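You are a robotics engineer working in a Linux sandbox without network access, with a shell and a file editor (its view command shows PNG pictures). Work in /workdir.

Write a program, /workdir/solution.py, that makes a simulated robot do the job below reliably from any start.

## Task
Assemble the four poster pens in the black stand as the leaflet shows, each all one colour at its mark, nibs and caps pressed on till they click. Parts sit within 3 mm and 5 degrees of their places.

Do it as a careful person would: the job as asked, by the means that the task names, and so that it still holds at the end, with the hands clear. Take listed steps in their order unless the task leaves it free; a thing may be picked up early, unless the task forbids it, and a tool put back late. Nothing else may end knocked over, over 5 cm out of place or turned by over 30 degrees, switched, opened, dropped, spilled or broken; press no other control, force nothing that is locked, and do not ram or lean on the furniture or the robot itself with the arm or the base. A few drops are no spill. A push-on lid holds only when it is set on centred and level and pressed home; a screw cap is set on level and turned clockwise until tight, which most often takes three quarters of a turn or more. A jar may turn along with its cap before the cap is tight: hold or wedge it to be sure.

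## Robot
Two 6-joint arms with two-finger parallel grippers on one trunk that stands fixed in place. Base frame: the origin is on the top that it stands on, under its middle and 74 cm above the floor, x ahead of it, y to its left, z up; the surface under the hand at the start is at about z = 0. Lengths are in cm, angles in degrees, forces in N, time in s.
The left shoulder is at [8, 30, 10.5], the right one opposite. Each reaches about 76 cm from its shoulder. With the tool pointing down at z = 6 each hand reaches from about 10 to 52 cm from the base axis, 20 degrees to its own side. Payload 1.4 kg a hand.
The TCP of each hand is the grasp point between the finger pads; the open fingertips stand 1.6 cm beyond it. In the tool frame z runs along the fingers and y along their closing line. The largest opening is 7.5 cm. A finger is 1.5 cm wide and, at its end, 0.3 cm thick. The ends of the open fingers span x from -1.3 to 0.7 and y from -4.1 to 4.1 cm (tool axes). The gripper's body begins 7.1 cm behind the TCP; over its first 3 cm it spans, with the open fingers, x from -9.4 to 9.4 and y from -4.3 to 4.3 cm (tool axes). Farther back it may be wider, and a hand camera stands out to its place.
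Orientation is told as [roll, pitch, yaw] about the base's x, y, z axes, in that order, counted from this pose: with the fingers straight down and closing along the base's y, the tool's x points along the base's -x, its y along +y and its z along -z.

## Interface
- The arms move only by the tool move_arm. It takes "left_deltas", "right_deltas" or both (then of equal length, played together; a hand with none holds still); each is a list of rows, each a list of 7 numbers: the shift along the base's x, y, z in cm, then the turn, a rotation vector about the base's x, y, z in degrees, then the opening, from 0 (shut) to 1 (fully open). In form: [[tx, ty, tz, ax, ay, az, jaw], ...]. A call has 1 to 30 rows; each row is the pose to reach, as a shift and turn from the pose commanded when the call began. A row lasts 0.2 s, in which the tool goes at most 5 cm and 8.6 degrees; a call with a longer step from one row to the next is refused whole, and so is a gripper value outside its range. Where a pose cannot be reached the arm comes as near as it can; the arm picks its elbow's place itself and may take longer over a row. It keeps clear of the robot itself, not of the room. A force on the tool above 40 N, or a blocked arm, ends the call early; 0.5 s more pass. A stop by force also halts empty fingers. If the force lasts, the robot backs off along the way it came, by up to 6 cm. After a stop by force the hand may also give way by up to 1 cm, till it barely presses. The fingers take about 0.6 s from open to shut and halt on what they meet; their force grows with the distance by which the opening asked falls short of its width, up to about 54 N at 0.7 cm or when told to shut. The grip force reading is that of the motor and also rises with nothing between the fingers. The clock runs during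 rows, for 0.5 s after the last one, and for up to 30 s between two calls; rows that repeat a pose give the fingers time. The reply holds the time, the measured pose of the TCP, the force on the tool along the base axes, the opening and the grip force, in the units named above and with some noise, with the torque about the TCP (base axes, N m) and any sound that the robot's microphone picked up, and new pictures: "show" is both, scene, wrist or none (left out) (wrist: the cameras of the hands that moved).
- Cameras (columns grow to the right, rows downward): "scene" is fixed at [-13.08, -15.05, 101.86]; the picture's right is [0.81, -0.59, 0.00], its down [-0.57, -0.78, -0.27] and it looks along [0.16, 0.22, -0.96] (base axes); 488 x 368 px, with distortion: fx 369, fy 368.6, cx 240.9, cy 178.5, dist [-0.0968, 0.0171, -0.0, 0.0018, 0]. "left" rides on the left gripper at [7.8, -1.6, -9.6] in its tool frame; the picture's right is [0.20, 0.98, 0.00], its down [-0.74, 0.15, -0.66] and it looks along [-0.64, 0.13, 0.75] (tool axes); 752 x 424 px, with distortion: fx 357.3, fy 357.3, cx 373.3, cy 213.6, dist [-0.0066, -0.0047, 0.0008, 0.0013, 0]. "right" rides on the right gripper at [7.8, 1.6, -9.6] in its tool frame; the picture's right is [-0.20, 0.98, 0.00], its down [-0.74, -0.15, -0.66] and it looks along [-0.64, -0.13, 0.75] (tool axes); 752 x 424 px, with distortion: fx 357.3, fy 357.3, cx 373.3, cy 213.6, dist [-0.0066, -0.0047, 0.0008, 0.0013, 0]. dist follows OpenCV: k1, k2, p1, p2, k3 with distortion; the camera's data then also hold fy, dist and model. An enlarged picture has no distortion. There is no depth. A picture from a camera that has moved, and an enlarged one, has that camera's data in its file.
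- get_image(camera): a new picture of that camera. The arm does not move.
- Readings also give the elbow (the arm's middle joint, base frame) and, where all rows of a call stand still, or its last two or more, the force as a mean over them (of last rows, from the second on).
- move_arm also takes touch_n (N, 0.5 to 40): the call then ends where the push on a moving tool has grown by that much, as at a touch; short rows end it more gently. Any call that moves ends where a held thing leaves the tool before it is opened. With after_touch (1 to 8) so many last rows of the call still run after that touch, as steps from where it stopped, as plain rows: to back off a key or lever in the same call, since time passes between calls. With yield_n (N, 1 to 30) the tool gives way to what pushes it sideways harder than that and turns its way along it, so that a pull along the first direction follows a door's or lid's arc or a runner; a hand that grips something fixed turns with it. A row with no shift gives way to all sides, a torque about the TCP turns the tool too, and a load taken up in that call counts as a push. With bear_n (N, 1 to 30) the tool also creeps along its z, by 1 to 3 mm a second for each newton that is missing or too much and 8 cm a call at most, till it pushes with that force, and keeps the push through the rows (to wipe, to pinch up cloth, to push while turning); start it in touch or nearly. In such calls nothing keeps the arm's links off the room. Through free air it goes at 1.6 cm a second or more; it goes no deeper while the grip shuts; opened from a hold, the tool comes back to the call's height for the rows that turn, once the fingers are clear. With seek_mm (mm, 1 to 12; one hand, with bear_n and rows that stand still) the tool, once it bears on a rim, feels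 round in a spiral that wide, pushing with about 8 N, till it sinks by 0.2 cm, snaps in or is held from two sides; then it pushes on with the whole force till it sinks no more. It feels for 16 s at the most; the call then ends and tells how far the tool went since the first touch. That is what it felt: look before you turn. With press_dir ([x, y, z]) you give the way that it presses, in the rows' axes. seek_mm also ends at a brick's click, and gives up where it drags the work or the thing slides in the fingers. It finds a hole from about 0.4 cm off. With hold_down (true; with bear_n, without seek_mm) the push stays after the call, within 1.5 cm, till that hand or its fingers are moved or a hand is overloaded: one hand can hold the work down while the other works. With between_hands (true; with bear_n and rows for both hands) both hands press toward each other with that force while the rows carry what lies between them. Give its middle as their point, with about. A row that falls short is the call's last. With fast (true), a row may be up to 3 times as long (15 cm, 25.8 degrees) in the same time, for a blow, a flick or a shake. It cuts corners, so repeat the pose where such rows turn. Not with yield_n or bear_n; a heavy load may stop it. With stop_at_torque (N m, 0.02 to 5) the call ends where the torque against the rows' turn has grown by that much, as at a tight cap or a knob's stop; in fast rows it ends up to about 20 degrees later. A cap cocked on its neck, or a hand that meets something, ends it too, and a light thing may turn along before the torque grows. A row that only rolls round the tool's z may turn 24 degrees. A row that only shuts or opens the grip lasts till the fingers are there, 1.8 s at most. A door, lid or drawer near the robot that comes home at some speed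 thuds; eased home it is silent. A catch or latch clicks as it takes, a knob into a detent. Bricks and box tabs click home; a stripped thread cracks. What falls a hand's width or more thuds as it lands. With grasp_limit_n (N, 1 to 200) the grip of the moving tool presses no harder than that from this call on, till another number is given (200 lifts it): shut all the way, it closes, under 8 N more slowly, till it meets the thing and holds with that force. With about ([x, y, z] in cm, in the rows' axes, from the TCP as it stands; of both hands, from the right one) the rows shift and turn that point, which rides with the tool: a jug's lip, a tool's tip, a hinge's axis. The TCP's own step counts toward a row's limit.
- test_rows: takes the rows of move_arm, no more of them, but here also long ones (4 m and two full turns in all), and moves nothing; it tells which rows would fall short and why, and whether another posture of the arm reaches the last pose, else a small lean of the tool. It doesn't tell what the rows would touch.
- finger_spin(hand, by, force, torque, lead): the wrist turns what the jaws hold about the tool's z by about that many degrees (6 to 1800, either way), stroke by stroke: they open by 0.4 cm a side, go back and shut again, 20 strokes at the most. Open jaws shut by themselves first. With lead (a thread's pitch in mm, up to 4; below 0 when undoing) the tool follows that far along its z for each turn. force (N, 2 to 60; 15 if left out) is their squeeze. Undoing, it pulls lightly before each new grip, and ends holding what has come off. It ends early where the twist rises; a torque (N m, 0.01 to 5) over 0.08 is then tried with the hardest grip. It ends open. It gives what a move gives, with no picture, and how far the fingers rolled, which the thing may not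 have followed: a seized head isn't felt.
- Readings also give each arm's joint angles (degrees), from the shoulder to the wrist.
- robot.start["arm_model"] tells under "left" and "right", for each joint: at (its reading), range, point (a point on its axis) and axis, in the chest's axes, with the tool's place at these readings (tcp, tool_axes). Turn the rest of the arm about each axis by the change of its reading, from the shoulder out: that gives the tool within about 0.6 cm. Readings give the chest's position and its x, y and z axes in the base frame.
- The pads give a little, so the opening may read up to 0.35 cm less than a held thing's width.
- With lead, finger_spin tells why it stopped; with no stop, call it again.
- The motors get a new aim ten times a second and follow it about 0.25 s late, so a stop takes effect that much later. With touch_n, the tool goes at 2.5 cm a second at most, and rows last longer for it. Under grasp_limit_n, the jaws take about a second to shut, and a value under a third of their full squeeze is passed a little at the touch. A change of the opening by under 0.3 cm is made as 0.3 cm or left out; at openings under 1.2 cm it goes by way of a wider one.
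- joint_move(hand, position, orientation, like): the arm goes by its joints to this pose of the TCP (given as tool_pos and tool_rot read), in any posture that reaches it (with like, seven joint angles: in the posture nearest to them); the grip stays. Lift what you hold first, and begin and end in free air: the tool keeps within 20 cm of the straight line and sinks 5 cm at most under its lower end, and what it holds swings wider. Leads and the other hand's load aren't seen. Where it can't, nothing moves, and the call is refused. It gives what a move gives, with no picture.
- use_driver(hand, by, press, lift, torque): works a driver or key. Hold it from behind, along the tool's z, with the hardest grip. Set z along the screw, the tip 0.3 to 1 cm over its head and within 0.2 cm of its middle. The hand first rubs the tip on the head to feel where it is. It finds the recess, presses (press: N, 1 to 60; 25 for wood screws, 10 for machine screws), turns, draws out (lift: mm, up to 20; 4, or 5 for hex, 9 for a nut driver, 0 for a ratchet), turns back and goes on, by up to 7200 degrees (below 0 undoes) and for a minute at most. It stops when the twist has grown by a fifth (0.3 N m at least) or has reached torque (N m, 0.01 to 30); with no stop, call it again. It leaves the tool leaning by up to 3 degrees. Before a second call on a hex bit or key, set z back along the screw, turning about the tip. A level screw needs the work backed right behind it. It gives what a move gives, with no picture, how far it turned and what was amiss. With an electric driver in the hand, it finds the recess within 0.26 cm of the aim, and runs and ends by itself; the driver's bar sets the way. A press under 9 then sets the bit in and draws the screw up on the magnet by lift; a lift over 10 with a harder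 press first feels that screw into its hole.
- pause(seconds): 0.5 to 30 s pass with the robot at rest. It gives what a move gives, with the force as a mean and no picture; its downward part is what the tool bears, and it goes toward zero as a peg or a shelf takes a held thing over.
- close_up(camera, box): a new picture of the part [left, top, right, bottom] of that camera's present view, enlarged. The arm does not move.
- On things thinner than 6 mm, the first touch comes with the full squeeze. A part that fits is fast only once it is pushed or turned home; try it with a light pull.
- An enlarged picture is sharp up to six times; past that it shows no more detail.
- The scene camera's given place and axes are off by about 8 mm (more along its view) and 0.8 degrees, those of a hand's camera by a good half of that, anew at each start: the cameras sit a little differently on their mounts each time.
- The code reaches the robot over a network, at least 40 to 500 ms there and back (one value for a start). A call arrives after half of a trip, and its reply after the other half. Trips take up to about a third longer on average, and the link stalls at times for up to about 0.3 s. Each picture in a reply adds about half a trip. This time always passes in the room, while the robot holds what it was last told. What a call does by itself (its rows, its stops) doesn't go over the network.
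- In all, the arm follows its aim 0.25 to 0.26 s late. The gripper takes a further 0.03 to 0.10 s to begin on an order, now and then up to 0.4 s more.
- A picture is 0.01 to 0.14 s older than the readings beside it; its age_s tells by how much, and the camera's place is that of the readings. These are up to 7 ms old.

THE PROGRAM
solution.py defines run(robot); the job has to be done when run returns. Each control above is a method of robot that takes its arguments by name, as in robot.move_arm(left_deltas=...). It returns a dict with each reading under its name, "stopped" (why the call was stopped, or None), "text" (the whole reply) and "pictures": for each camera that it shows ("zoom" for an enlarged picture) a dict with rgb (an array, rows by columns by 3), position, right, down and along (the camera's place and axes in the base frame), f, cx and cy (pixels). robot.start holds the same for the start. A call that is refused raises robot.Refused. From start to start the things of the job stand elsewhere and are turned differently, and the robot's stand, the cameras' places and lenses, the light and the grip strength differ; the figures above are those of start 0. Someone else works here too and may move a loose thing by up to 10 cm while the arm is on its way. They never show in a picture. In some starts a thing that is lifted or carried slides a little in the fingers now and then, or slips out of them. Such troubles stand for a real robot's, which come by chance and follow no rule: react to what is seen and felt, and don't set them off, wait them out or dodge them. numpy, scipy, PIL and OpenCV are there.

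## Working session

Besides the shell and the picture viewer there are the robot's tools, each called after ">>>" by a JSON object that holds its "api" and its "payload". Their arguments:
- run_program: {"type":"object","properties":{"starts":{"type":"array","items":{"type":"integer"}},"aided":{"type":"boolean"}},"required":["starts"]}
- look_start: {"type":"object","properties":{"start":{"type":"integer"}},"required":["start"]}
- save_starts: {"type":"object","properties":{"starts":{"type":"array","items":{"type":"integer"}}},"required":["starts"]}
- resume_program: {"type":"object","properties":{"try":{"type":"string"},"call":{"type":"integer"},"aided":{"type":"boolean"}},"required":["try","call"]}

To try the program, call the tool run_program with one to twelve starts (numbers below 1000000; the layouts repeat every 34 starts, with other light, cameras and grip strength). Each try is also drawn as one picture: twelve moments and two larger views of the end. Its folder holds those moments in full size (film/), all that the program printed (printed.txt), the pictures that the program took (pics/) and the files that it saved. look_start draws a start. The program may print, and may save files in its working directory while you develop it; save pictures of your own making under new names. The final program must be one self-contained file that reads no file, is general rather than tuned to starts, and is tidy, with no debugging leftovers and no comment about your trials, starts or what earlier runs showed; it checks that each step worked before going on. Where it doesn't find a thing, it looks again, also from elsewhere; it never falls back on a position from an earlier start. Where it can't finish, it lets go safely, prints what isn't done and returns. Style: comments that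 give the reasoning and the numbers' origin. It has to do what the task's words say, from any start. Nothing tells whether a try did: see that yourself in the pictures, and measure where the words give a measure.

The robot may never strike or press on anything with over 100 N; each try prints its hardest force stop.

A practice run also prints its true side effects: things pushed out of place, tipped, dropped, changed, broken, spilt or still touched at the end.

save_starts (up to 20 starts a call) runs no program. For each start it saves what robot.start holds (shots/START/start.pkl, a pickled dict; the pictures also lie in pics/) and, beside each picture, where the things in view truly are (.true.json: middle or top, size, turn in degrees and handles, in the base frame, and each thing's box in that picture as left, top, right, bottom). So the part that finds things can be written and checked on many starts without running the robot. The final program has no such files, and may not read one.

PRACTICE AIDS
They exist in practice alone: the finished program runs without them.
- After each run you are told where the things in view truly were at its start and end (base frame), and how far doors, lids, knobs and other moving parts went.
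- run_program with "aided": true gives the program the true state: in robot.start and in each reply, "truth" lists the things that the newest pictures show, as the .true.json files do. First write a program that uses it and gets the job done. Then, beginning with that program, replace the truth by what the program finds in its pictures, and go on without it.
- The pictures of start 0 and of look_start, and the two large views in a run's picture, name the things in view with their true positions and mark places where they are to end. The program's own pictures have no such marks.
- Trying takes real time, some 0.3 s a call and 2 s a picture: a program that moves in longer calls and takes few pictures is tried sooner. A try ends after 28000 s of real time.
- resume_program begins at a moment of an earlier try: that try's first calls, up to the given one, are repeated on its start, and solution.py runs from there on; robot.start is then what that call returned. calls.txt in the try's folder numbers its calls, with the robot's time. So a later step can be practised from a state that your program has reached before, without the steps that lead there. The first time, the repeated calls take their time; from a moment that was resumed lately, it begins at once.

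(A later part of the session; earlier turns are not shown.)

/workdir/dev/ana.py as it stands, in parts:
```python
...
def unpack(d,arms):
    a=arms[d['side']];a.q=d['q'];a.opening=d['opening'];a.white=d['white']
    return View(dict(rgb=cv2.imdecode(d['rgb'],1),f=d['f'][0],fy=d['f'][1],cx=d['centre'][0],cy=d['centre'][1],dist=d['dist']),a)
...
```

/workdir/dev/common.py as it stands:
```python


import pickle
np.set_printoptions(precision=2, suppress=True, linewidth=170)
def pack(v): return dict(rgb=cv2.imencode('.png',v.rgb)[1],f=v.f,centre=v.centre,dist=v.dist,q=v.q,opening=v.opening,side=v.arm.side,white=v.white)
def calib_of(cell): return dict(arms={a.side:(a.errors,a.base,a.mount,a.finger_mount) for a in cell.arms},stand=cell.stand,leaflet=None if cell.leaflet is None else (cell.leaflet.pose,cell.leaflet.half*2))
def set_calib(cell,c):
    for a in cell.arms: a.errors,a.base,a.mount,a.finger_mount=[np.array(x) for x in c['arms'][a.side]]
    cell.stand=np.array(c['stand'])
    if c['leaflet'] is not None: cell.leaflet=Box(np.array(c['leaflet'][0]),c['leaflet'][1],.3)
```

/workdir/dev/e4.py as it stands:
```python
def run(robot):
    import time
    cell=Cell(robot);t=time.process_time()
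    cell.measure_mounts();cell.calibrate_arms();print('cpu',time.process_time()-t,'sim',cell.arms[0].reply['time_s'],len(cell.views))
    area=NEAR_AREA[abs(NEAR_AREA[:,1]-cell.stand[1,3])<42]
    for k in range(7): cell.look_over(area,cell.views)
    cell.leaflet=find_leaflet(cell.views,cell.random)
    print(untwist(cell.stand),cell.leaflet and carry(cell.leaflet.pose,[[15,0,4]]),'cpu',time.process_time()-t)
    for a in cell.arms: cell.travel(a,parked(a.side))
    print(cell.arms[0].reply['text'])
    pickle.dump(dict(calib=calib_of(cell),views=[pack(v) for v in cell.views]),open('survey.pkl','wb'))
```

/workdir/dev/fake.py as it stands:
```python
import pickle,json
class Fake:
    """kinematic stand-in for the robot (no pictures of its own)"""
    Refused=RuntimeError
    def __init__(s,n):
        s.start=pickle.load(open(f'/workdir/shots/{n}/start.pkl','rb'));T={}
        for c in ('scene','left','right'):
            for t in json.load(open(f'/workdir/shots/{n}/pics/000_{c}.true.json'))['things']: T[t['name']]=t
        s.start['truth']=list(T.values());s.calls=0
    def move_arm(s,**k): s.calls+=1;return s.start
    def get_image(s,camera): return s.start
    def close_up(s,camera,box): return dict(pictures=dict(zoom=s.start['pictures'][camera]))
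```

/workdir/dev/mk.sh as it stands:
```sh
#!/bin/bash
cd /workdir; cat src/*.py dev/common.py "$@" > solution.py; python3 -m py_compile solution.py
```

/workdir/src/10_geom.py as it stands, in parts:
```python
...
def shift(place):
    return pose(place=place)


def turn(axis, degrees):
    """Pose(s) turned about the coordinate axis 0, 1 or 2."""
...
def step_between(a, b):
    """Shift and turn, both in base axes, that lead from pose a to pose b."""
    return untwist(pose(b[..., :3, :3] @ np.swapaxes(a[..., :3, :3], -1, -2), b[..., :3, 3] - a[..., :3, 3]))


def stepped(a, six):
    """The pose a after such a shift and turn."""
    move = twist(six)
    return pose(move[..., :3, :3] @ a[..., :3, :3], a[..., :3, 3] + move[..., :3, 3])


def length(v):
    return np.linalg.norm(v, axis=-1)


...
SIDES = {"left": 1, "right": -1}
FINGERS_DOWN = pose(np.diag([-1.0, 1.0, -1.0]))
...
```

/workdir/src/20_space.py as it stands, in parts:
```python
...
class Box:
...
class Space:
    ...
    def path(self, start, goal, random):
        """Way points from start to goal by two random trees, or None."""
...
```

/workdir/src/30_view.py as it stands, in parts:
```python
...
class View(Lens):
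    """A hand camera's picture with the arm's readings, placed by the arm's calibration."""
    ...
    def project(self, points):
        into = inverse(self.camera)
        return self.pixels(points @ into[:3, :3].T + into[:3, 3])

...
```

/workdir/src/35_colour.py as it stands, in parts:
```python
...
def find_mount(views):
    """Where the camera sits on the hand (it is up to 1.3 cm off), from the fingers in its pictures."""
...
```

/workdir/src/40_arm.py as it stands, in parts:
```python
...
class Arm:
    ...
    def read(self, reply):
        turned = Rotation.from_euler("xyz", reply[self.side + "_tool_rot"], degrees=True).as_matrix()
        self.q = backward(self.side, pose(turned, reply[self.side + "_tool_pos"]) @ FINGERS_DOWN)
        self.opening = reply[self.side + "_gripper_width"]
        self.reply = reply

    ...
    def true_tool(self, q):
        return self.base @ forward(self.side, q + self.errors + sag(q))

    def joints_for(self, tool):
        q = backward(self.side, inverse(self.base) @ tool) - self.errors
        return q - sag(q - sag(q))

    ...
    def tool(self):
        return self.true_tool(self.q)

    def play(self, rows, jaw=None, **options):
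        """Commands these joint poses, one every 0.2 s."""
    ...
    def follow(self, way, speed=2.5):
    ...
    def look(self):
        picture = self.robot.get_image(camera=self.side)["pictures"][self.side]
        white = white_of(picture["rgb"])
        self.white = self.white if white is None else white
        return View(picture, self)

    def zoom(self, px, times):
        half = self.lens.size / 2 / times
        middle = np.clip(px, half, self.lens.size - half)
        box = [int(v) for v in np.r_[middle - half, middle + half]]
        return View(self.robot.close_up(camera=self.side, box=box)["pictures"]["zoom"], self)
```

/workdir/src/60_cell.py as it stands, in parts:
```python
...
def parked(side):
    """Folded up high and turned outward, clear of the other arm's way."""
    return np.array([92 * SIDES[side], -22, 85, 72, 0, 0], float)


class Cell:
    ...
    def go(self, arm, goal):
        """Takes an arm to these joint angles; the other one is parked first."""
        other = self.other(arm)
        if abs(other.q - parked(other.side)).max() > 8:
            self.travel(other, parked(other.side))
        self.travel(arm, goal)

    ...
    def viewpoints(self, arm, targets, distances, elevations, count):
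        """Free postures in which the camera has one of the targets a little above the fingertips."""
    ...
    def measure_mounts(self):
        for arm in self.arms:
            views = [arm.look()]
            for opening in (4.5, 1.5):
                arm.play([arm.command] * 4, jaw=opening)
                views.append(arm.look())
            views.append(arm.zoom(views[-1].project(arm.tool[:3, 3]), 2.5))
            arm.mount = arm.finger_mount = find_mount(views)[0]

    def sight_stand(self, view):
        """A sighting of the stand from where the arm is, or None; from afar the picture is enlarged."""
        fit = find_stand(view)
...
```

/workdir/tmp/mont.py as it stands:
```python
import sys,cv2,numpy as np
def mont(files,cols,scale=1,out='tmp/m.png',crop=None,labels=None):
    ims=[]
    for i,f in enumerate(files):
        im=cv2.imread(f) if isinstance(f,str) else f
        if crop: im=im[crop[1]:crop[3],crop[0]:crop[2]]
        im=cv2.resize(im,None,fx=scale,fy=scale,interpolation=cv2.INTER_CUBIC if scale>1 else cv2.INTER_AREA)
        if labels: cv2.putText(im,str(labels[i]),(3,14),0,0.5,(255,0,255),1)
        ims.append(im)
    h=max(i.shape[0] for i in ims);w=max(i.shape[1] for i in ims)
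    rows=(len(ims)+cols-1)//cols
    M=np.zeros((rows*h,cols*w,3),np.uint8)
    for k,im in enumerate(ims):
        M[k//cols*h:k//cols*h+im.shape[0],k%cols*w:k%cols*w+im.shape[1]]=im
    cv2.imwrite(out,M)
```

```bash
cd /workdir && python3 - <<'E'
s=open('src/60_cell.py').read()
s=s.replace('''            arm.mount = arm.finger_mount = find_mount(views)[0]
''','''            arm.mount = arm.finger_mount = find_mount(views)[0]
            # Folding up before turning keeps the hand above all that has not been seen yet.
            arm.follow([arm.q, np.r_[arm.q[0], parked(arm.side)[1:]], parked(arm.side)])
''')
open('src/60_cell.py','w').write(s)
E
dev/mk.sh dev/e4.py
```

```text
(no output)
```

>>> {"api": "run_program", "payload": {"starts": [17,9]}}

```text
start 17: the program ran to its end; ended at 208 s after 83 calls; force stops 0; side effects: none; picture: runs/010_start17/film.png
truly, at the start (base frame, cm): iron pen stand middle [15.5, 12.7, 1.9], turned -150.0 degrees; red pen barrel middle [21.6, 33.0, 5.2], turned -90.0 degrees; red ink core middle [16.4, 38.0, 4.6], turned -90.0 degrees; yellow pen barrel middle [21.6, 43.0, 5.2], turned -90.0 degrees; yellow ink core middle [16.4, 28.0, 4.6], turned -90.0 degrees; green pen barrel middle [21.6, 28.0, 5.2], turned -90.0 degrees; blue pen barrel middle [21.6, 38.0, 5.2], turned -90.0 degrees; blue ink core middle [16.4, 33.0, 4.6], turned -90.0 degrees; red pen nib middle [12.3, -19.6, 0.7], turned -138.0 degrees; red pen cap middle [21.6, -4.0, 3.4], turned -90.0 degrees; yellow pen nib middle [16.4, -9.0, 2.7], turned -90.0 degrees; yellow pen cap middle [21.6, -14.0, 3.4], turned -90.0 degrees; green pen nib middle [16.4, -4.0, 2.7], turned -90.0 degrees; green pen cap middle [21.6, -19.0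, 3.4], turned -90.0 degrees; blue pen nib middle [16.4, -14.0, 2.7], turned -90.0 degrees; blue pen cap middle [21.6, -9.0, 3.4], turned -90.0 degrees
truly, at the end (base frame, cm): iron pen stand middle [15.5, 12.7, 1.9], turned -150.0 degrees; red pen barrel middle [21.6, 33.0, 5.2], turned -90.0 degrees; red ink core middle [16.4, 38.0, 4.6], turned -90.0 degrees; yellow pen barrel middle [21.6, 43.0, 5.2], turned -90.0 degrees; yellow ink core middle [16.4, 28.0, 4.6], turned -90.0 degrees; green pen barrel middle [21.6, 28.0, 5.2], turned -90.0 degrees; green ink core middle [16.4, 43.0, 4.6], turned -90.0 degrees; blue pen barrel middle [21.6, 38.0, 5.2], turned -90.0 degrees; blue ink core middle [16.4, 33.0, 4.6], turned -90.0 degrees; red pen nib middle [12.3, -19.6, 0.7], turned -138.0 degrees; red pen cap middle [21.6, -4.0, 3.4], turned -90.0 degrees; yellow pen nib middle [16.4, -9.0, 2.7], turned -90.0 degrees; green pen nib middle [16.4, -4.0, 2.7], turned -90.0 degrees; barrel rack middle [19.0, 35.5, 1.2], turned -90.0 degrees
left [-43.09 -35.62 119.98  82.71 -12.03 -63.99] [0.38 0.37]
left [-79.63 -35.54 117.96  83.53   9.07  55.31] [0.58 0.63 0.97]
left [-14.71 -35.67 124.7   83.4  -22.08 100.84] [1.07 0.8  1.12 1.39]
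left [-71.72 -30.81 117.56  83.45  11.52  15.46] [1.02 0.93 1.73 1.39 1.58]
left [-64.24 -30.32 117.76  82.72   4.43 -31.37] [1.16 1.2  1.54 1.27 1.76 1.48]
right [47.88 -0.48 98.41 68.04 36.82 25.55] [1.15 1.2  1.57 1.25 1.76 1.48 0.13]
right [  85.81    0.89   98.81   53.07  -18.67 -107.68] [1.14 1.19 1.57 1.26 1.75 1.49 0.32 0.37]
right [80.38 19.52 73.53 70.5  -2.56 89.11] [1.12 1.19 1.59 1.26 1.75 1.49 0.73 0.29 0.89]
right [ 87.85 -27.03 118.31  52.85  -8.67  48.98] [1.13 1.18 1.6  1.27 1.74 1.5  0.79 0.62 1.48 1.36]
right [ 92.72   7.43  73.83  83.01 -19.43   9.2 ] [1.13 1.18 1.59 1.26 1.74 1.5  0.82 0.73 1.99 1.13 1.43]
right [ 69.01  25.    63.55  83.69  10.98 -78.55] [1.13 1.18 1.59 1.26 1.74 1.5  1.29 0.76 2.21 1.21 1.6  2.32]
cpu 23.836669718000003 sim 83.1 14
[  16.31   13.08    0.     -0.     -0.   -149.88] [[33.32  9.33  0.  ]] cpu 30.789177894
time_s: 198.4
left_tool_pos: [5.29, 54.98, 30.92]
left_tool_rot: [-0.2, -44.2, 92.3]
left_ft_force: [0.6, 0.6, -0.4]
left_mean force: [0.33, 0.23, -0.24]
left_ft_torque: [-0.01, 0.02, 0.0]
left_gripper_width: 1.5
left_gripper_force: 0.0
left_joint angles: [-91.5, -22.1, 0.0, 85.7, 72.1, 90.3, 0.6]
left_elbow: [6.21, 22.11, 35.0]
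right_tool_pos: [18.66, -13.8, 16.54]
right_tool_rot: [5.9, 24.4, -176.3]
right_ft_force: [0.5, 0.5, 0.5]
right_mean force: [0.16, 0.24, 0.1]
right_ft_torque: [0.04, 0.02, -0.04]
right_gripper_width: 1.5
right_gripper_force: 0.0
right_joint angles: [84.3, -21.3, 0.0, 120.4, 83.1, 115.0, -97.6]
right_elbow: [5.18, -37.51, 35.09]
left joints allow a turn about the tool's z of: [130.0, -120.0]
chest position: [0.0, -0.0, 10.51]
chest axes: [[1.0, 0.0, 0.0], [0.0, 1.0, 0.0], [0.0, 0.0, 1.0]]

start 9: the program ran to its end; ended at 189 s after 79 calls; force stops 0; side effects: none; picture: runs/010_start9/film.png
truly, at the start (base frame, cm): iron pen stand middle [17.7, 47.2, 1.9], turned 3.0 degrees; red pen barrel middle [21.6, 63.0, 5.2], turned -90.0 degrees; red ink core middle [16.4, 68.0, 4.6], turned -90.0 degrees; yellow pen barrel middle [21.6, 73.0, 5.2], turned -90.0 degrees; yellow ink core middle [16.4, 58.0, 4.6], turned -90.0 degrees; green pen barrel middle [21.6, 58.0, 5.2], turned -90.0 degrees; green ink core middle [16.4, 73.0, 4.6], turned -90.0 degrees; blue pen barrel middle [21.6, 68.0, 5.2], turned -90.0 degrees; blue ink core middle [16.4, 63.0, 4.6], turned -90.0 degrees; red pen nib middle [16.4, 11.0, 2.7], turned -90.0 degrees; red pen cap middle [23.6, 27.7, 2.4], turned 143.0 degrees; yellow pen nib middle [13.0, 22.3, 1.3], turned 172.0 degrees; yellow pen cap middle [23.5, 16.2, 2.4], turned 137.0 degrees; green pen nib middle [17.5, 29.3, 0.7], turned -4.0 degrees; green pen cap middle [25.7, 5.8, 1.0], turned 88.0 degrees; blue pen cap middle [20.6, 22.8, 2.4], turned -37.0 degrees
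truly, at the end (base frame, cm): iron pen stand middle [17.7, 47.2, 1.9], turned 3.0 degrees; red pen barrel middle [21.6, 63.0, 5.2], turned -90.0 degrees; red ink core middle [16.4, 68.0, 4.6], turned -90.0 degrees; yellow pen barrel middle [21.6, 73.0, 5.2], turned -90.0 degrees; yellow ink core middle [16.4, 58.0, 4.6], turned -90.0 degrees; green pen barrel middle [21.6, 58.0, 5.2], turned -90.0 degrees; green ink core middle [16.4, 73.0, 4.6], turned -90.0 degrees; blue pen barrel middle [21.6, 68.0, 5.2], turned -90.0 degrees; blue ink core middle [16.4, 63.0, 4.6], turned -90.0 degrees; red pen nib middle [16.4, 11.0, 2.7], turned -90.0 degrees; red pen cap middle [23.6, 27.7, 2.4], turned 143.0 degrees; yellow pen nib middle [13.0, 22.3, 1.3], turned 172.0 degrees; yellow pen cap middle [23.5, 16.2, 2.4], turned 137.0 degrees; green pen nib middle [17.5, 29.3, 0.7], turned -4.0 degrees; green pen cap middle [25.7, 5.8, 1.0], turned 88.0 degrees; blue pen nib middle [11.9, 19.4, 0.7], turned 165.0 degrees
right [71.6  26.71 42.69 75.15  5.23 49.65] [0.85 0.76]
right [72.92 15.01 66.07 56.75  1.06 75.43] [1.03 1.44 1.08]
right [67.09 29.25 58.3  53.34 20.01 95.14] [1.59 1.06 2.28 2.13]
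right [ 83.75  -6.57  86.02  55.26 -15.19  72.6 ] [2.11 1.27 2.1  2.12 0.9 ]
right [74.08  2.41 67.92 71.21  3.47 54.81] [1.73 1.64 2.21 2.69 0.92 2.04]
left [  10.51  -29.6   123.59   82.2    20.92 -109.11] [1.73 1.69 2.25 2.63 0.9  2.08 0.32]
left [ 27.3  -36.95 119.58  78.59  19.5   87.68] [1.72 1.7  2.25 2.64 0.91 2.07 0.82 0.66]
left [ 69.44 -25.18 111.59  83.45  -5.54 -39.73] [1.74 1.67 2.25 2.62 0.9  2.09 0.67 1.11 1.13]
left [ 44.36 -36.49 119.18  76.52   4.77  42.57] [1.75 1.66 2.25 2.62 0.9  2.09 0.58 1.44 1.25 1.21]
left [ 87.8  -38.62 118.98  80.9  -22.25  29.31] [1.74 1.67 2.25 2.63 0.91 2.08 0.86 1.3  1.37 1.59 1.39]
left [ 44.5  -27.68 111.99  81.34   1.7    1.93] [1.74 1.67 2.25 2.62 0.91 2.08 0.79 1.55 1.39 1.28 1.54 1.06]
cpu 22.852403719 sim 109.5 13
[17.33 47.33  0.    0.    0.    3.39] [[32.09 49.43  0.  ]] cpu 29.008162715
time_s: 176.5
left_tool_pos: [5.23, 55.01, 31.34]
left_tool_rot: [-0.4, -44.8, 92.2]
left_ft_force: [0.3, -0.1, 0.2]
left_mean force: [0.05, -0.23, -0.24]
left_ft_torque: [-0.01, 0.01, 0.0]
left_gripper_width: 1.5
left_gripper_force: 0.3
left_joint angles: [-91.9, -22.0, 0.0, 84.9, 72.3, 89.8, 0.2]
left_elbow: [6.31, 22.11, 35.0]
right_tool_pos: [33.28, 13.53, 19.77]
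right_tool_rot: [-34.3, 4.4, 158.0]
right_ft_force: [-0.8, -0.5, -0.1]
right_mean force: [-0.3, -0.52, -0.21]
right_ft_torque: [0.03, 0.01, 0.0]
right_gripper_width: 1.5
right_gripper_force: 0.1
right_joint angles: [63.1, 23.0, 0.0, 70.7, 51.8, 90.8, -96.5]
right_elbow: [11.59, -19.02, 34.79]
left joints allow a turn about the tool's z of: [130.0, -130.0]
chest position: [-0.01, -0.0, 10.51]
chest axes: [[1.0, 0.0, 0.0], [0.0, 1.0, 0.0], [0.0, 0.0, 1.0]]
```

```bash
cd /workdir && cat >> dev/ana.py <<'E'
def load(path,n=None):
    n=int(path.split('start')[1].split('/')[0])%34 if n is None else n
    D=pickle.load(open(path,'rb'));cell=Cell(fake.Fake(n));set_calib(cell,D['calib']);arms={a.side:a for a in cell.arms}
    cell.views=[unpack(d,arms) for d in D['views']];cell.truth={t['name']:t for t in fake.Fake(n).start['truth']}
    return cell,D
def bgr(v): return v.rgb[...,::-1].copy()
E
python3 - <<'E'
exec(open('/workdir/dev/ana.py').read())
c,D=load('/workdir/runs/010_start9/survey.pkl')
mont([bgr(v) for v in c.views],4,0.55,'/workdir/tmp/m1.png',labels=range(30))
E
```

```text
(no output)
```

View /workdir/tmp/m1.png

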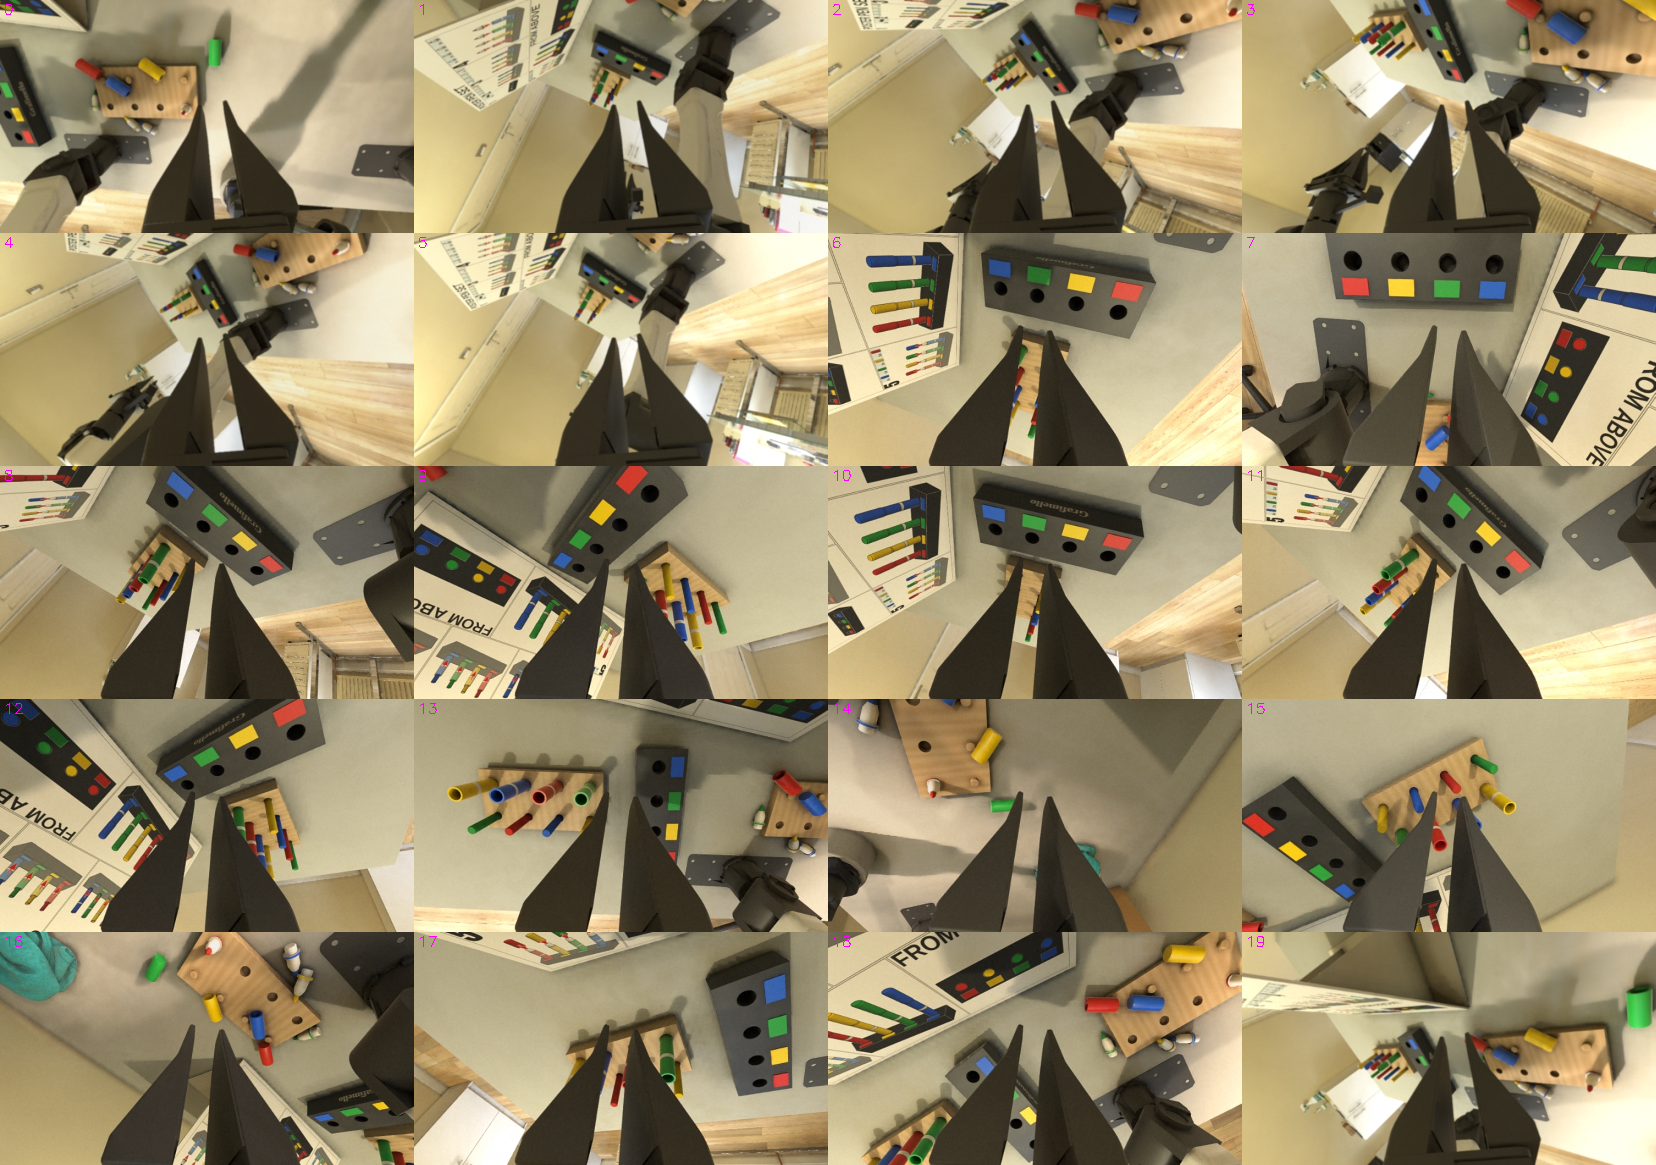

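```bash
cd /workdir && tail -3 runs/010_start17/calls.txt && cat >> dev/common.py <<'E'
import base64
def resumed(robot,blob):
    for side in SIDES:
        if side not in robot.start.get('pictures',{}): robot.start.setdefault('pictures',{})[side]=robot.get_image(camera=side)['pictures'][side]
    cell=Cell(robot);set_calib(cell,pickle.loads(base64.b64decode(blob)));return cell
E
cat > dev/blob.py <<'E'
import sys,pickle,base64
print("BLOB=%r"%base64.b64encode(pickle.dumps(pickle.load(open(sys.argv[1],'rb'))['calib'])))
E
python3 dev/blob.py runs/010_start17/survey.pkl > tmp/blob17.py
cat > dev/e5.py <<'E'
def glide(a,goal,step=.8,jaw=None,**o):
    s=a.true_tool(a.command);d=step_between(s,goal);n=int(max(length(d[:3])/step,length(d[3:])/4))+1
    q=list(a.joints_for(stepped(s,d*np.linspace(0,1,n+1)[1:,None])));return a.play(q+q[-1:],jaw=jaw,**o)
def run(robot):
    cell=resumed(robot,BLOB);L,R=cell.arms;out=[];off=np.array([.8,.35,0])
    def shot(a,p,z):
        out.append(a.zoom(View(dict(robot.start['pictures'][a.side]),a).project(np.array(p)),z))
    L.look();R.look()
    # part close-ups
    for a,p,zs in ((L,[21.6,28,9.5],(6,2)),(L,[21.6,28,9.5],(6,2)),(L,[21.6,43,9.5],(6,2)),(L,[16.4,28,8.2],(6,2)),(L,[16.4,43,8.2],(6,2)),(R,[16.4,-19,1.4],(5,))):
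        p=np.array(p)+off
        q=cell.viewpoints(a,p[None],(15,21) if a is L else (22,28),(35,80),30)
        if not len(q): print('none');continue
        cell.go(a,q[0])
        for z in zs: shot(a,p-Z*(3.5 if z==2 else 0),z)
    # fine positioning
    for a,T in ((L,shift([20,12,15])@turn(2,-50)@turn(1,-10)@FINGERS_DOWN),(R,shift([18,10,15])@turn(2,75)@turn(1,-45)@FINGERS_DOWN)):
        g=a.joints_for(T);cell.go(a,g);print(a.side,g)
        def err(): return 10*(a.tool[:3,3]-T[:3,3])
        def rep(n): print('  ',n,'dq',a.q-g,'mm',err())
        for k in range(5): a.play([a.command+g-a.q]*2);rep('plain')
        for n in (2,6):
            c=g.copy()
            for k in range(4):
                a.play([c-1.5]*3+list(np.linspace(c-1.5,c,n+1)[1:])+[c]);rep('side%d'%n);c=c+g-a.q
        for n,rp in ((10,1),(8,2)):
            c=g.copy()
            for k in range(4):
                a.play([c+(-1)**i*1.6*(1-i/n) for i in range(n) for _ in range(rp)]+[c,c]);rep('dither%d'%rp);c=c+g-a.q
        # slow ramp, read all along
        c=a.command.copy();tr=[]
        for k in range(14): c=c+.1;a.play([c]);tr.append(a.q-g)
        print(np.array(tr).T)
    pickle.dump(dict(calib=calib_of(cell),views=[pack(v) for v in out]),open('parts.pkl','wb'))
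E
dev/mk.sh tmp/blob17.py dev/e5.py
```

```text
81 198.4 s move_arm
82 205.1 s move_arm
83 208.0 s move_arm
```

>>> {"api": "resume_program", "payload": {"try": "010_start17", "call": 83}}

```text
start 17: the program crashed; ended at 251 s after 31 calls; force stops 0; side effects: none; picture: runs/011_start17/film.png
truly, at the start (base frame, cm): iron pen stand middle [15.5, 12.7, 1.9], turned -150.0 degrees; red pen barrel middle [21.6, 33.0, 5.2], turned -90.0 degrees; red ink core middle [16.4, 38.0, 4.6], turned -90.0 degrees; yellow pen barrel middle [21.6, 43.0, 5.2], turned -90.0 degrees; yellow ink core middle [16.4, 28.0, 4.6], turned -90.0 degrees; green pen barrel middle [21.6, 28.0, 5.2], turned -90.0 degrees; blue pen barrel middle [21.6, 38.0, 5.2], turned -90.0 degrees; blue ink core middle [16.4, 33.0, 4.6], turned -90.0 degrees; red pen nib middle [12.3, -19.6, 0.7], turned -138.0 degrees; red pen cap middle [21.6, -4.0, 3.4], turned -90.0 degrees; yellow pen nib middle [16.4, -9.0, 2.7], turned -90.0 degrees; yellow pen cap middle [21.6, -14.0, 3.4], turned -90.0 degrees; green pen nib middle [16.4, -4.0, 2.7], turned -90.0 degrees; green pen cap middle [21.6, -19.0, 3.4], turned -90.0 degrees; blue pen nib middle [16.4, -14.0, 2.7], turned -90.0 degrees; blue pen cap middle [21.6, -9.0, 3.4], turned -90.0 degrees
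truly, at the end (base frame, cm): iron pen stand middle [15.5, 12.7, 1.9], turned -150.0 degrees; red pen barrel middle [21.6, 33.0, 5.2], turned -90.0 degrees; red ink core middle [16.4, 38.0, 4.6], turned -90.0 degrees; yellow pen barrel middle [21.6, 43.0, 5.2], turned -90.0 degrees; yellow ink core middle [16.4, 28.0, 4.6], turned -90.0 degrees; green pen barrel middle [21.6, 28.0, 5.2], turned -90.0 degrees; green ink core middle [16.4, 43.0, 4.6], turned -90.0 degrees; blue pen barrel middle [21.6, 38.0, 5.2], turned -90.0 degrees; blue ink core middle [16.4, 33.0, 4.6], turned -90.0 degrees; red pen nib middle [12.3, -19.6, 0.7], turned -138.0 degrees; red pen cap middle [21.6, -4.0, 3.4], turned -90.0 degrees; green pen nib middle [16.4, -4.0, 2.7], turned -90.0 degrees; pen set leaflet middle [42.3, 6.0, 13.3], turned -102.0 degrees; nib rack middle [19.0, -11.5, 1.0], turned -90.0 degrees; barrel rack middle [19.0, 35.5, 1.2], turned -90.0 degrees
none
none
left [-50.44  -7.48 105.24  75.87  -2.3    0.14]
   plain dq [-0.17  0.16 -0.38 -0.22  0.13  0.07] mm [ 1.27 -2.16  1.06]
   plain dq [ 0.    0.1  -0.05 -0.3   0.02 -0.  ] mm [ 1.   -1.12 -0.2 ]
   plain dq [-0.04  0.07  0.37 -0.28  0.01 -0.05] mm [-0.19  0.07 -1.91]
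   plain dq [ 0.08  0.1   0.35 -0.19  0.01 -0.07] mm [ 0.04  0.59 -1.93]
   plain dq [-0.02  0.1  -0.01  0.17  0.01 -0.08] mm [-0.38  0.47 -0.33]
   side2 dq [-0.16 -1.26 -0.08  0.11  0.02 -0.03] mm [-1.25  0.56  5.06]
   side2 dq [ 0.2  -0.01  0.02 -0.22 -0.35 -0.6 ] mm [ 0.74 -0.47 -0.03]
   side2 dq [-0.48  0.05  0.35 -0.16  0.18  0.58] mm [-1.85 -0.74 -1.73]
   side2 dq [-0.1   0.51 -0.98  0.44  0.11 -0.1 ] mm [ 1.38 -1.76  2.36]
   side6 dq [-0.12 -1.14 -0.39  0.21 -0.23 -0.38] mm [-0.95 -0.23  5.97]
   side6 dq [-0.2   0.15 -0.14 -0.06  0.15  0.3 ] mm [ 0.08 -1.08  0.05]
   side6 dq [-0.11 -0.04  0.13  0.07 -0.07  0.12] mm [-1.1   0.15 -0.42]
   side6 dq [ 0.17  0.1  -0.19 -0.34 -0.1  -0.17] mm [ 1.82 -1.38  0.44]
Traceback (most recent call last):
  File "solution.py", line 1058, in run
    a.play([c+(-1)**i*1.6*(1-i/n) for i in range(n) for _ in range(rp)]+[c,c]);rep('dither%d'%rp);c=c+g-a.q
    ~~~~~~^^^^^^^^^^^^^^^^^^^^^^^^^^^^^^^^^^^^^^^^^^^^^^^^^^^^^^^^^^^^^^^^^^^^
  File "solution.py", line 722, in play
    reply = self.robot.move_arm(**{self.side + "_deltas": deltas}, **options)
Refused: row 2 steps farther than a row can; nothing moved
```

```bash
cd /workdir && python3 - <<'E'
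s=open('dev/e5.py').read()
s=s.replace("        for k in range(5): a.play([a.command+g-a.q]*2);rep('plain')\n","")
a=s.index("        for n in (2,6):");b=s.index("        for n,rp in")
s=s[:a]+s[b:]
s=s.replace("for n,rp in ((10,1),(8,2)):","for n,rp,am in ((12,1,1.5),(10,2,1),(26,1,1.2)):").replace("(-1)**i*1.6*(1-i/n)","(-1)**i*am*np.array([1,1,-1,1,1,1])*(1-i/n)").replace("rep('dither%d'%rp)","rep('dither%d'%n)")
s=s.replace("(15,21) if a is L else (22,28),(35,80),30","(16,26) if a is L else (22,28),(35,80),100").replace("cell=resumed(robot,BLOB);","cell=resumed(robot,BLOB);cell.surveyed=True;cell.racks=[type('R',(),dict(solid=b)) for b in (Box(shift([20,36,5]),(9,19,10)),Box(shift([20,-11,3]),(14,22,6)))];")
open('dev/e5.py','w').write(s)
E
dev/mk.sh tmp/blob17.py dev/e5.py
```

```text
(no output)
```

>>> {"api": "resume_program", "payload": {"try": "010_start17", "call": 83}}

```text
start 17: the program ran to its end; ended at 400 s after 76 calls; force stops 0; side effects: none; picture: runs/012_start17/film.png
truly, at the start (base frame, cm): iron pen stand middle [15.5, 12.7, 1.9], turned -150.0 degrees; red pen barrel middle [21.6, 33.0, 5.2], turned -90.0 degrees; red ink core middle [16.4, 38.0, 4.6], turned -90.0 degrees; yellow pen barrel middle [21.6, 43.0, 5.2], turned -90.0 degrees; yellow ink core middle [16.4, 28.0, 4.6], turned -90.0 degrees; green pen barrel middle [21.6, 28.0, 5.2], turned -90.0 degrees; blue pen barrel middle [21.6, 38.0, 5.2], turned -90.0 degrees; blue ink core middle [16.4, 33.0, 4.6], turned -90.0 degrees; red pen nib middle [12.3, -19.6, 0.7], turned -138.0 degrees; red pen cap middle [21.6, -4.0, 3.4], turned -90.0 degrees; yellow pen nib middle [16.4, -9.0, 2.7], turned -90.0 degrees; yellow pen cap middle [21.6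, -14.0, 3.4], turned -90.0 degrees; green pen nib middle [16.4, -4.0, 2.7], turned -90.0 degrees; green pen cap middle [21.6, -19.0, 3.4], turned -90.0 degrees; blue pen nib middle [16.4, -14.0, 2.7], turned -90.0 degrees; blue pen cap middle [21.6, -9.0, 3.4], turned -90.0 degrees
truly, at the end (base frame, cm): iron pen stand middle [15.5, 12.7, 1.9], turned -150.0 degrees; red pen barrel middle [21.6, 33.0, 5.2], turned -90.0 degrees; red ink core middle [16.4, 38.0, 4.6], turned -90.0 degrees; yellow pen barrel middle [21.6, 43.0, 5.2], turned -90.0 degrees; yellow ink core middle [16.4, 28.0, 4.6], turned -90.0 degrees; green pen barrel middle [21.6, 28.0, 5.2], turned -90.0 degrees; green ink core middle [16.4, 43.0, 4.6], turned -90.0 degrees; blue pen barrel middle [21.6, 38.0, 5.2], turned -90.0 degrees; blue ink core middle [16.4, 33.0, 4.6], turned -90.0 degrees; red pen nib middle [12.3, -19.6, 0.7], turned -138.0 degrees; red pen cap middle [21.6, -4.0, 3.4], turned -90.0 degrees; yellow pen nib middle [16.4, -9.0, 2.7], turned -90.0 degrees; green pen nib middle [16.4, -4.0, 2.7], turned -90.0 degrees; green pen cap middle [21.6, -19.0, 3.4], turned -90.0 degrees; blue pen nib middle [16.4, -14.0, 2.7], turned -90.0 degrees; blue pen cap middle [21.6, -9.0, 3.4], turned -90.0 degrees
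 0.2  -0.1  -0.16] mm [-0.47  0.69  0.51]
   dither10 dq [-0.13  0.09 -0.18  0.23  0.25  0.33] mm [-0.2   0.14  0.41]
   dither10 dq [ 0.11  0.08  0.04 -0.05  0.11 -0.1 ] mm [ 0.73  0.4  -0.47]
   dither26 dq [-0.36 -0.85 -0.13  0.23  0.16  0.36] mm [-1.76  0.1   3.74]
   dither26 dq [-0.04  0.08 -0.09  0.09 -0.01 -0.25] mm [ 0.01 -0.03  0.12]
   dither26 dq [ 0.26  0.27 -0.19 -0.02 -0.18  0.04] mm [ 1.05 -0.47 -0.2 ]
   dither26 dq [-0.13 -0.36  0.23  0.1   0.1  -0.16] mm [-1.1   1.15  0.36]
[[ 0.04  0.13  0.1   0.07  0.32  0.44  0.35  0.64  0.58  0.79  0.83  1.06  1.2   1.19]
 [-0.3  -0.39 -0.32 -0.32  0.16  0.08  0.07  0.41  0.43  0.69  0.79  0.85  1.04  1.04]
 [ 0.2   0.33  0.5   0.5   0.43  0.74  0.77  0.83  1.08  1.08  1.    1.04  1.28  1.36]
 [ 0.07  0.12  0.28  0.28  0.46  0.43  0.41  0.61  0.74  0.97  1.05  1.06  1.23  1.25]
 [ 0.09  0.12  0.45  0.45  0.45  0.67  0.77  0.76  0.87  1.18  1.07  1.07  1.36  1.36]
 [-0.23  0.07  0.3   0.33  0.38  0.66  0.65  0.66  0.83  1.11  0.97  1.05  1.11  1.11]]
right [ 74.52   1.22 106.41  27.23  -1.08   3.61]
   dither12 dq [-0.11 -1.09  0.59 -0.18  0.3  -0.48] mm [-1.14 -2.28  4.  ]
   dither12 dq [ 0.17  0.3  -0.29  0.14 -0.32 -0.2 ] mm [-0.19  0.94 -0.5 ]
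   dither12 dq [ 0.03 -0.28  0.27 -0.22  0.14  0.02] mm [-0.71 -0.29  0.65]
   dither12 dq [-0.18  0.07 -0.03  0.11  0.17  0.19] mm [ 0.9  -0.48 -0.55]
   dither10 dq [-0.05 -1.    0.68 -0.36  0.35 -0.52] mm [-1.63 -1.79  3.2 ]
   dither10 dq [ 0.01 -0.01 -0.15  0.1  -0.09  0.11] mm [0.3  0.13 0.82]
   dither10 dq [ 0.06  0.1   0.36 -0.49 -0.03 -0.13] mm [-0.29  0.52 -1.97]
   dither10 dq [ 0.   -0.05 -0.28  0.38 -0.06  0.05] mm [ 0.09 -0.37  1.33]
   dither26 dq [-0.12 -1.11  0.66 -0.14  0.37 -0.4 ] mm [-1.34 -2.69  3.51]
   dither26 dq [ 0.18  0.28 -0.04 -0.28 -0.25 -0.15] mm [-0.29  1.52 -1.  ]
   dither26 dq [-0.2  -0.15 -0.09  0.02  0.33  0.11] mm [0.6  0.01 1.66]
   dither26 dq [ 0.23 -0.14  0.29 -0.01 -0.5  -0.17] mm [-0.71 -1.05 -1.  ]
[[ 0.22  0.29  0.39  0.52  0.41  0.54  0.77  0.98  0.96  1.02  1.1   1.19  1.34  1.46]
 [-0.04 -0.04 -0.07  0.02  0.32  0.37  0.39  0.55  0.53  0.55  0.53  0.59  0.88  0.94]
 [ 0.18  0.16  0.31  0.33  0.39  0.56  0.56  0.82  1.26  1.3   1.32  1.61  1.57  1.48]
 [ 0.22  0.24  0.31  0.29  0.64  0.63  0.8   0.77  0.77  0.82  0.91  0.95  1.1   1.33]
 [-0.13 -0.18 -0.15 -0.14  0.02  0.19  0.26  0.12  0.48  0.59  0.57  0.58  0.72  0.75]
 [-0.08 -0.13  0.02  0.15  0.2   0.2   0.4   0.42  0.53  0.57  0.67  0.85  0.84  0.91]]
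```

```bash
cd /workdir && head -12 runs/012_start17/printed.txt | cut -c1-150; tail -2 runs/012_start17/calls.txt; cat > dev/e6.py <<'E'
def run(robot):
    cell=resumed(robot,BLOB);L,a=cell.arms;g=a.q.copy();a.command=g.copy()
    def show(n,tr): print(n);print(np.array(tr).T)
    tr=[]
    for k in range(6): a.read(robot.pause(seconds=1));tr.append(a.q-g)
    for k in range(10): a.play([a.command]);tr.append(a.q-g)
    show('pause 6, zero 10',tr);tr=[]
    for k in range(16): a.play([a.command+[-.05,0,0,0,0,0]]);tr.append(a.q-g)
    show('J1',tr);tr=[]
    for k in range(16): a.play([a.command+[0,0,0,-.08,0,0]]);tr.append(a.q-g)
    show('J4',tr);tr=[]
    for k in range(16): a.play([a.command+[0,-.08,0,0,0,0]]*5);tr.append(a.q-g)
    show('J2',tr)
E
dev/mk.sh tmp/blob17.py dev/e6.py; python3 - <<'E'
exec(open('/workdir/dev/ana.py').read())
c,D=load('/workdir/runs/012_start17/parts.pkl')
mont([bgr(v) for v in c.views],3,0.75,'/workdir/tmp/m1.png',labels=range(30))
E
```

```text
none
left [-50.44  -7.48 105.24  75.87  -2.3    0.14]
   dither12 dq [-0.41 -0.97 -0.14  0.46  0.16  0.32] mm [-2.57  0.79  4.21]
   dither12 dq [ 0.29  0.22 -0.01 -0.13 -0.13 -0.39] mm [ 1.36  0.15 -0.78]
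   dither12 dq [ 0.01 -0.19  0.01  0.34 -0.2  -0.11] mm [-1.38  0.98  0.67]
   dither12 dq [-0.1  -0.04  0.07 -0.37  0.03  0.1 ] mm [ 0.49 -1.24 -0.18]
   dither10 dq [-0.32 -0.91  0.06  0.02  0.02  0.02] mm [-1.66  0.02  3.15]
   dither10 dq [ 0.06 -0.11 -0.02  0.2  -0.1  -0.16] mm [-0.47  0.69  0.51]
   dither10 dq [-0.13  0.09 -0.18  0.23  0.25  0.33] mm [-0.2   0.14  0.41]
   dither10 dq [ 0.11  0.08  0.04 -0.05  0.11 -0.1 ] mm [ 0.73  0.4  -0.47]
   dither26 dq [-0.36 -0.85 -0.13  0.23  0.16  0.36] mm [-1.76  0.1   3.74]
   dither26 dq [-0.04  0.08 -0.09  0.09 -0.01 -0.25] mm [ 0.01 -0.03  0.12]
158 399.4 s move_arm
159 400.1 s move_arm
```

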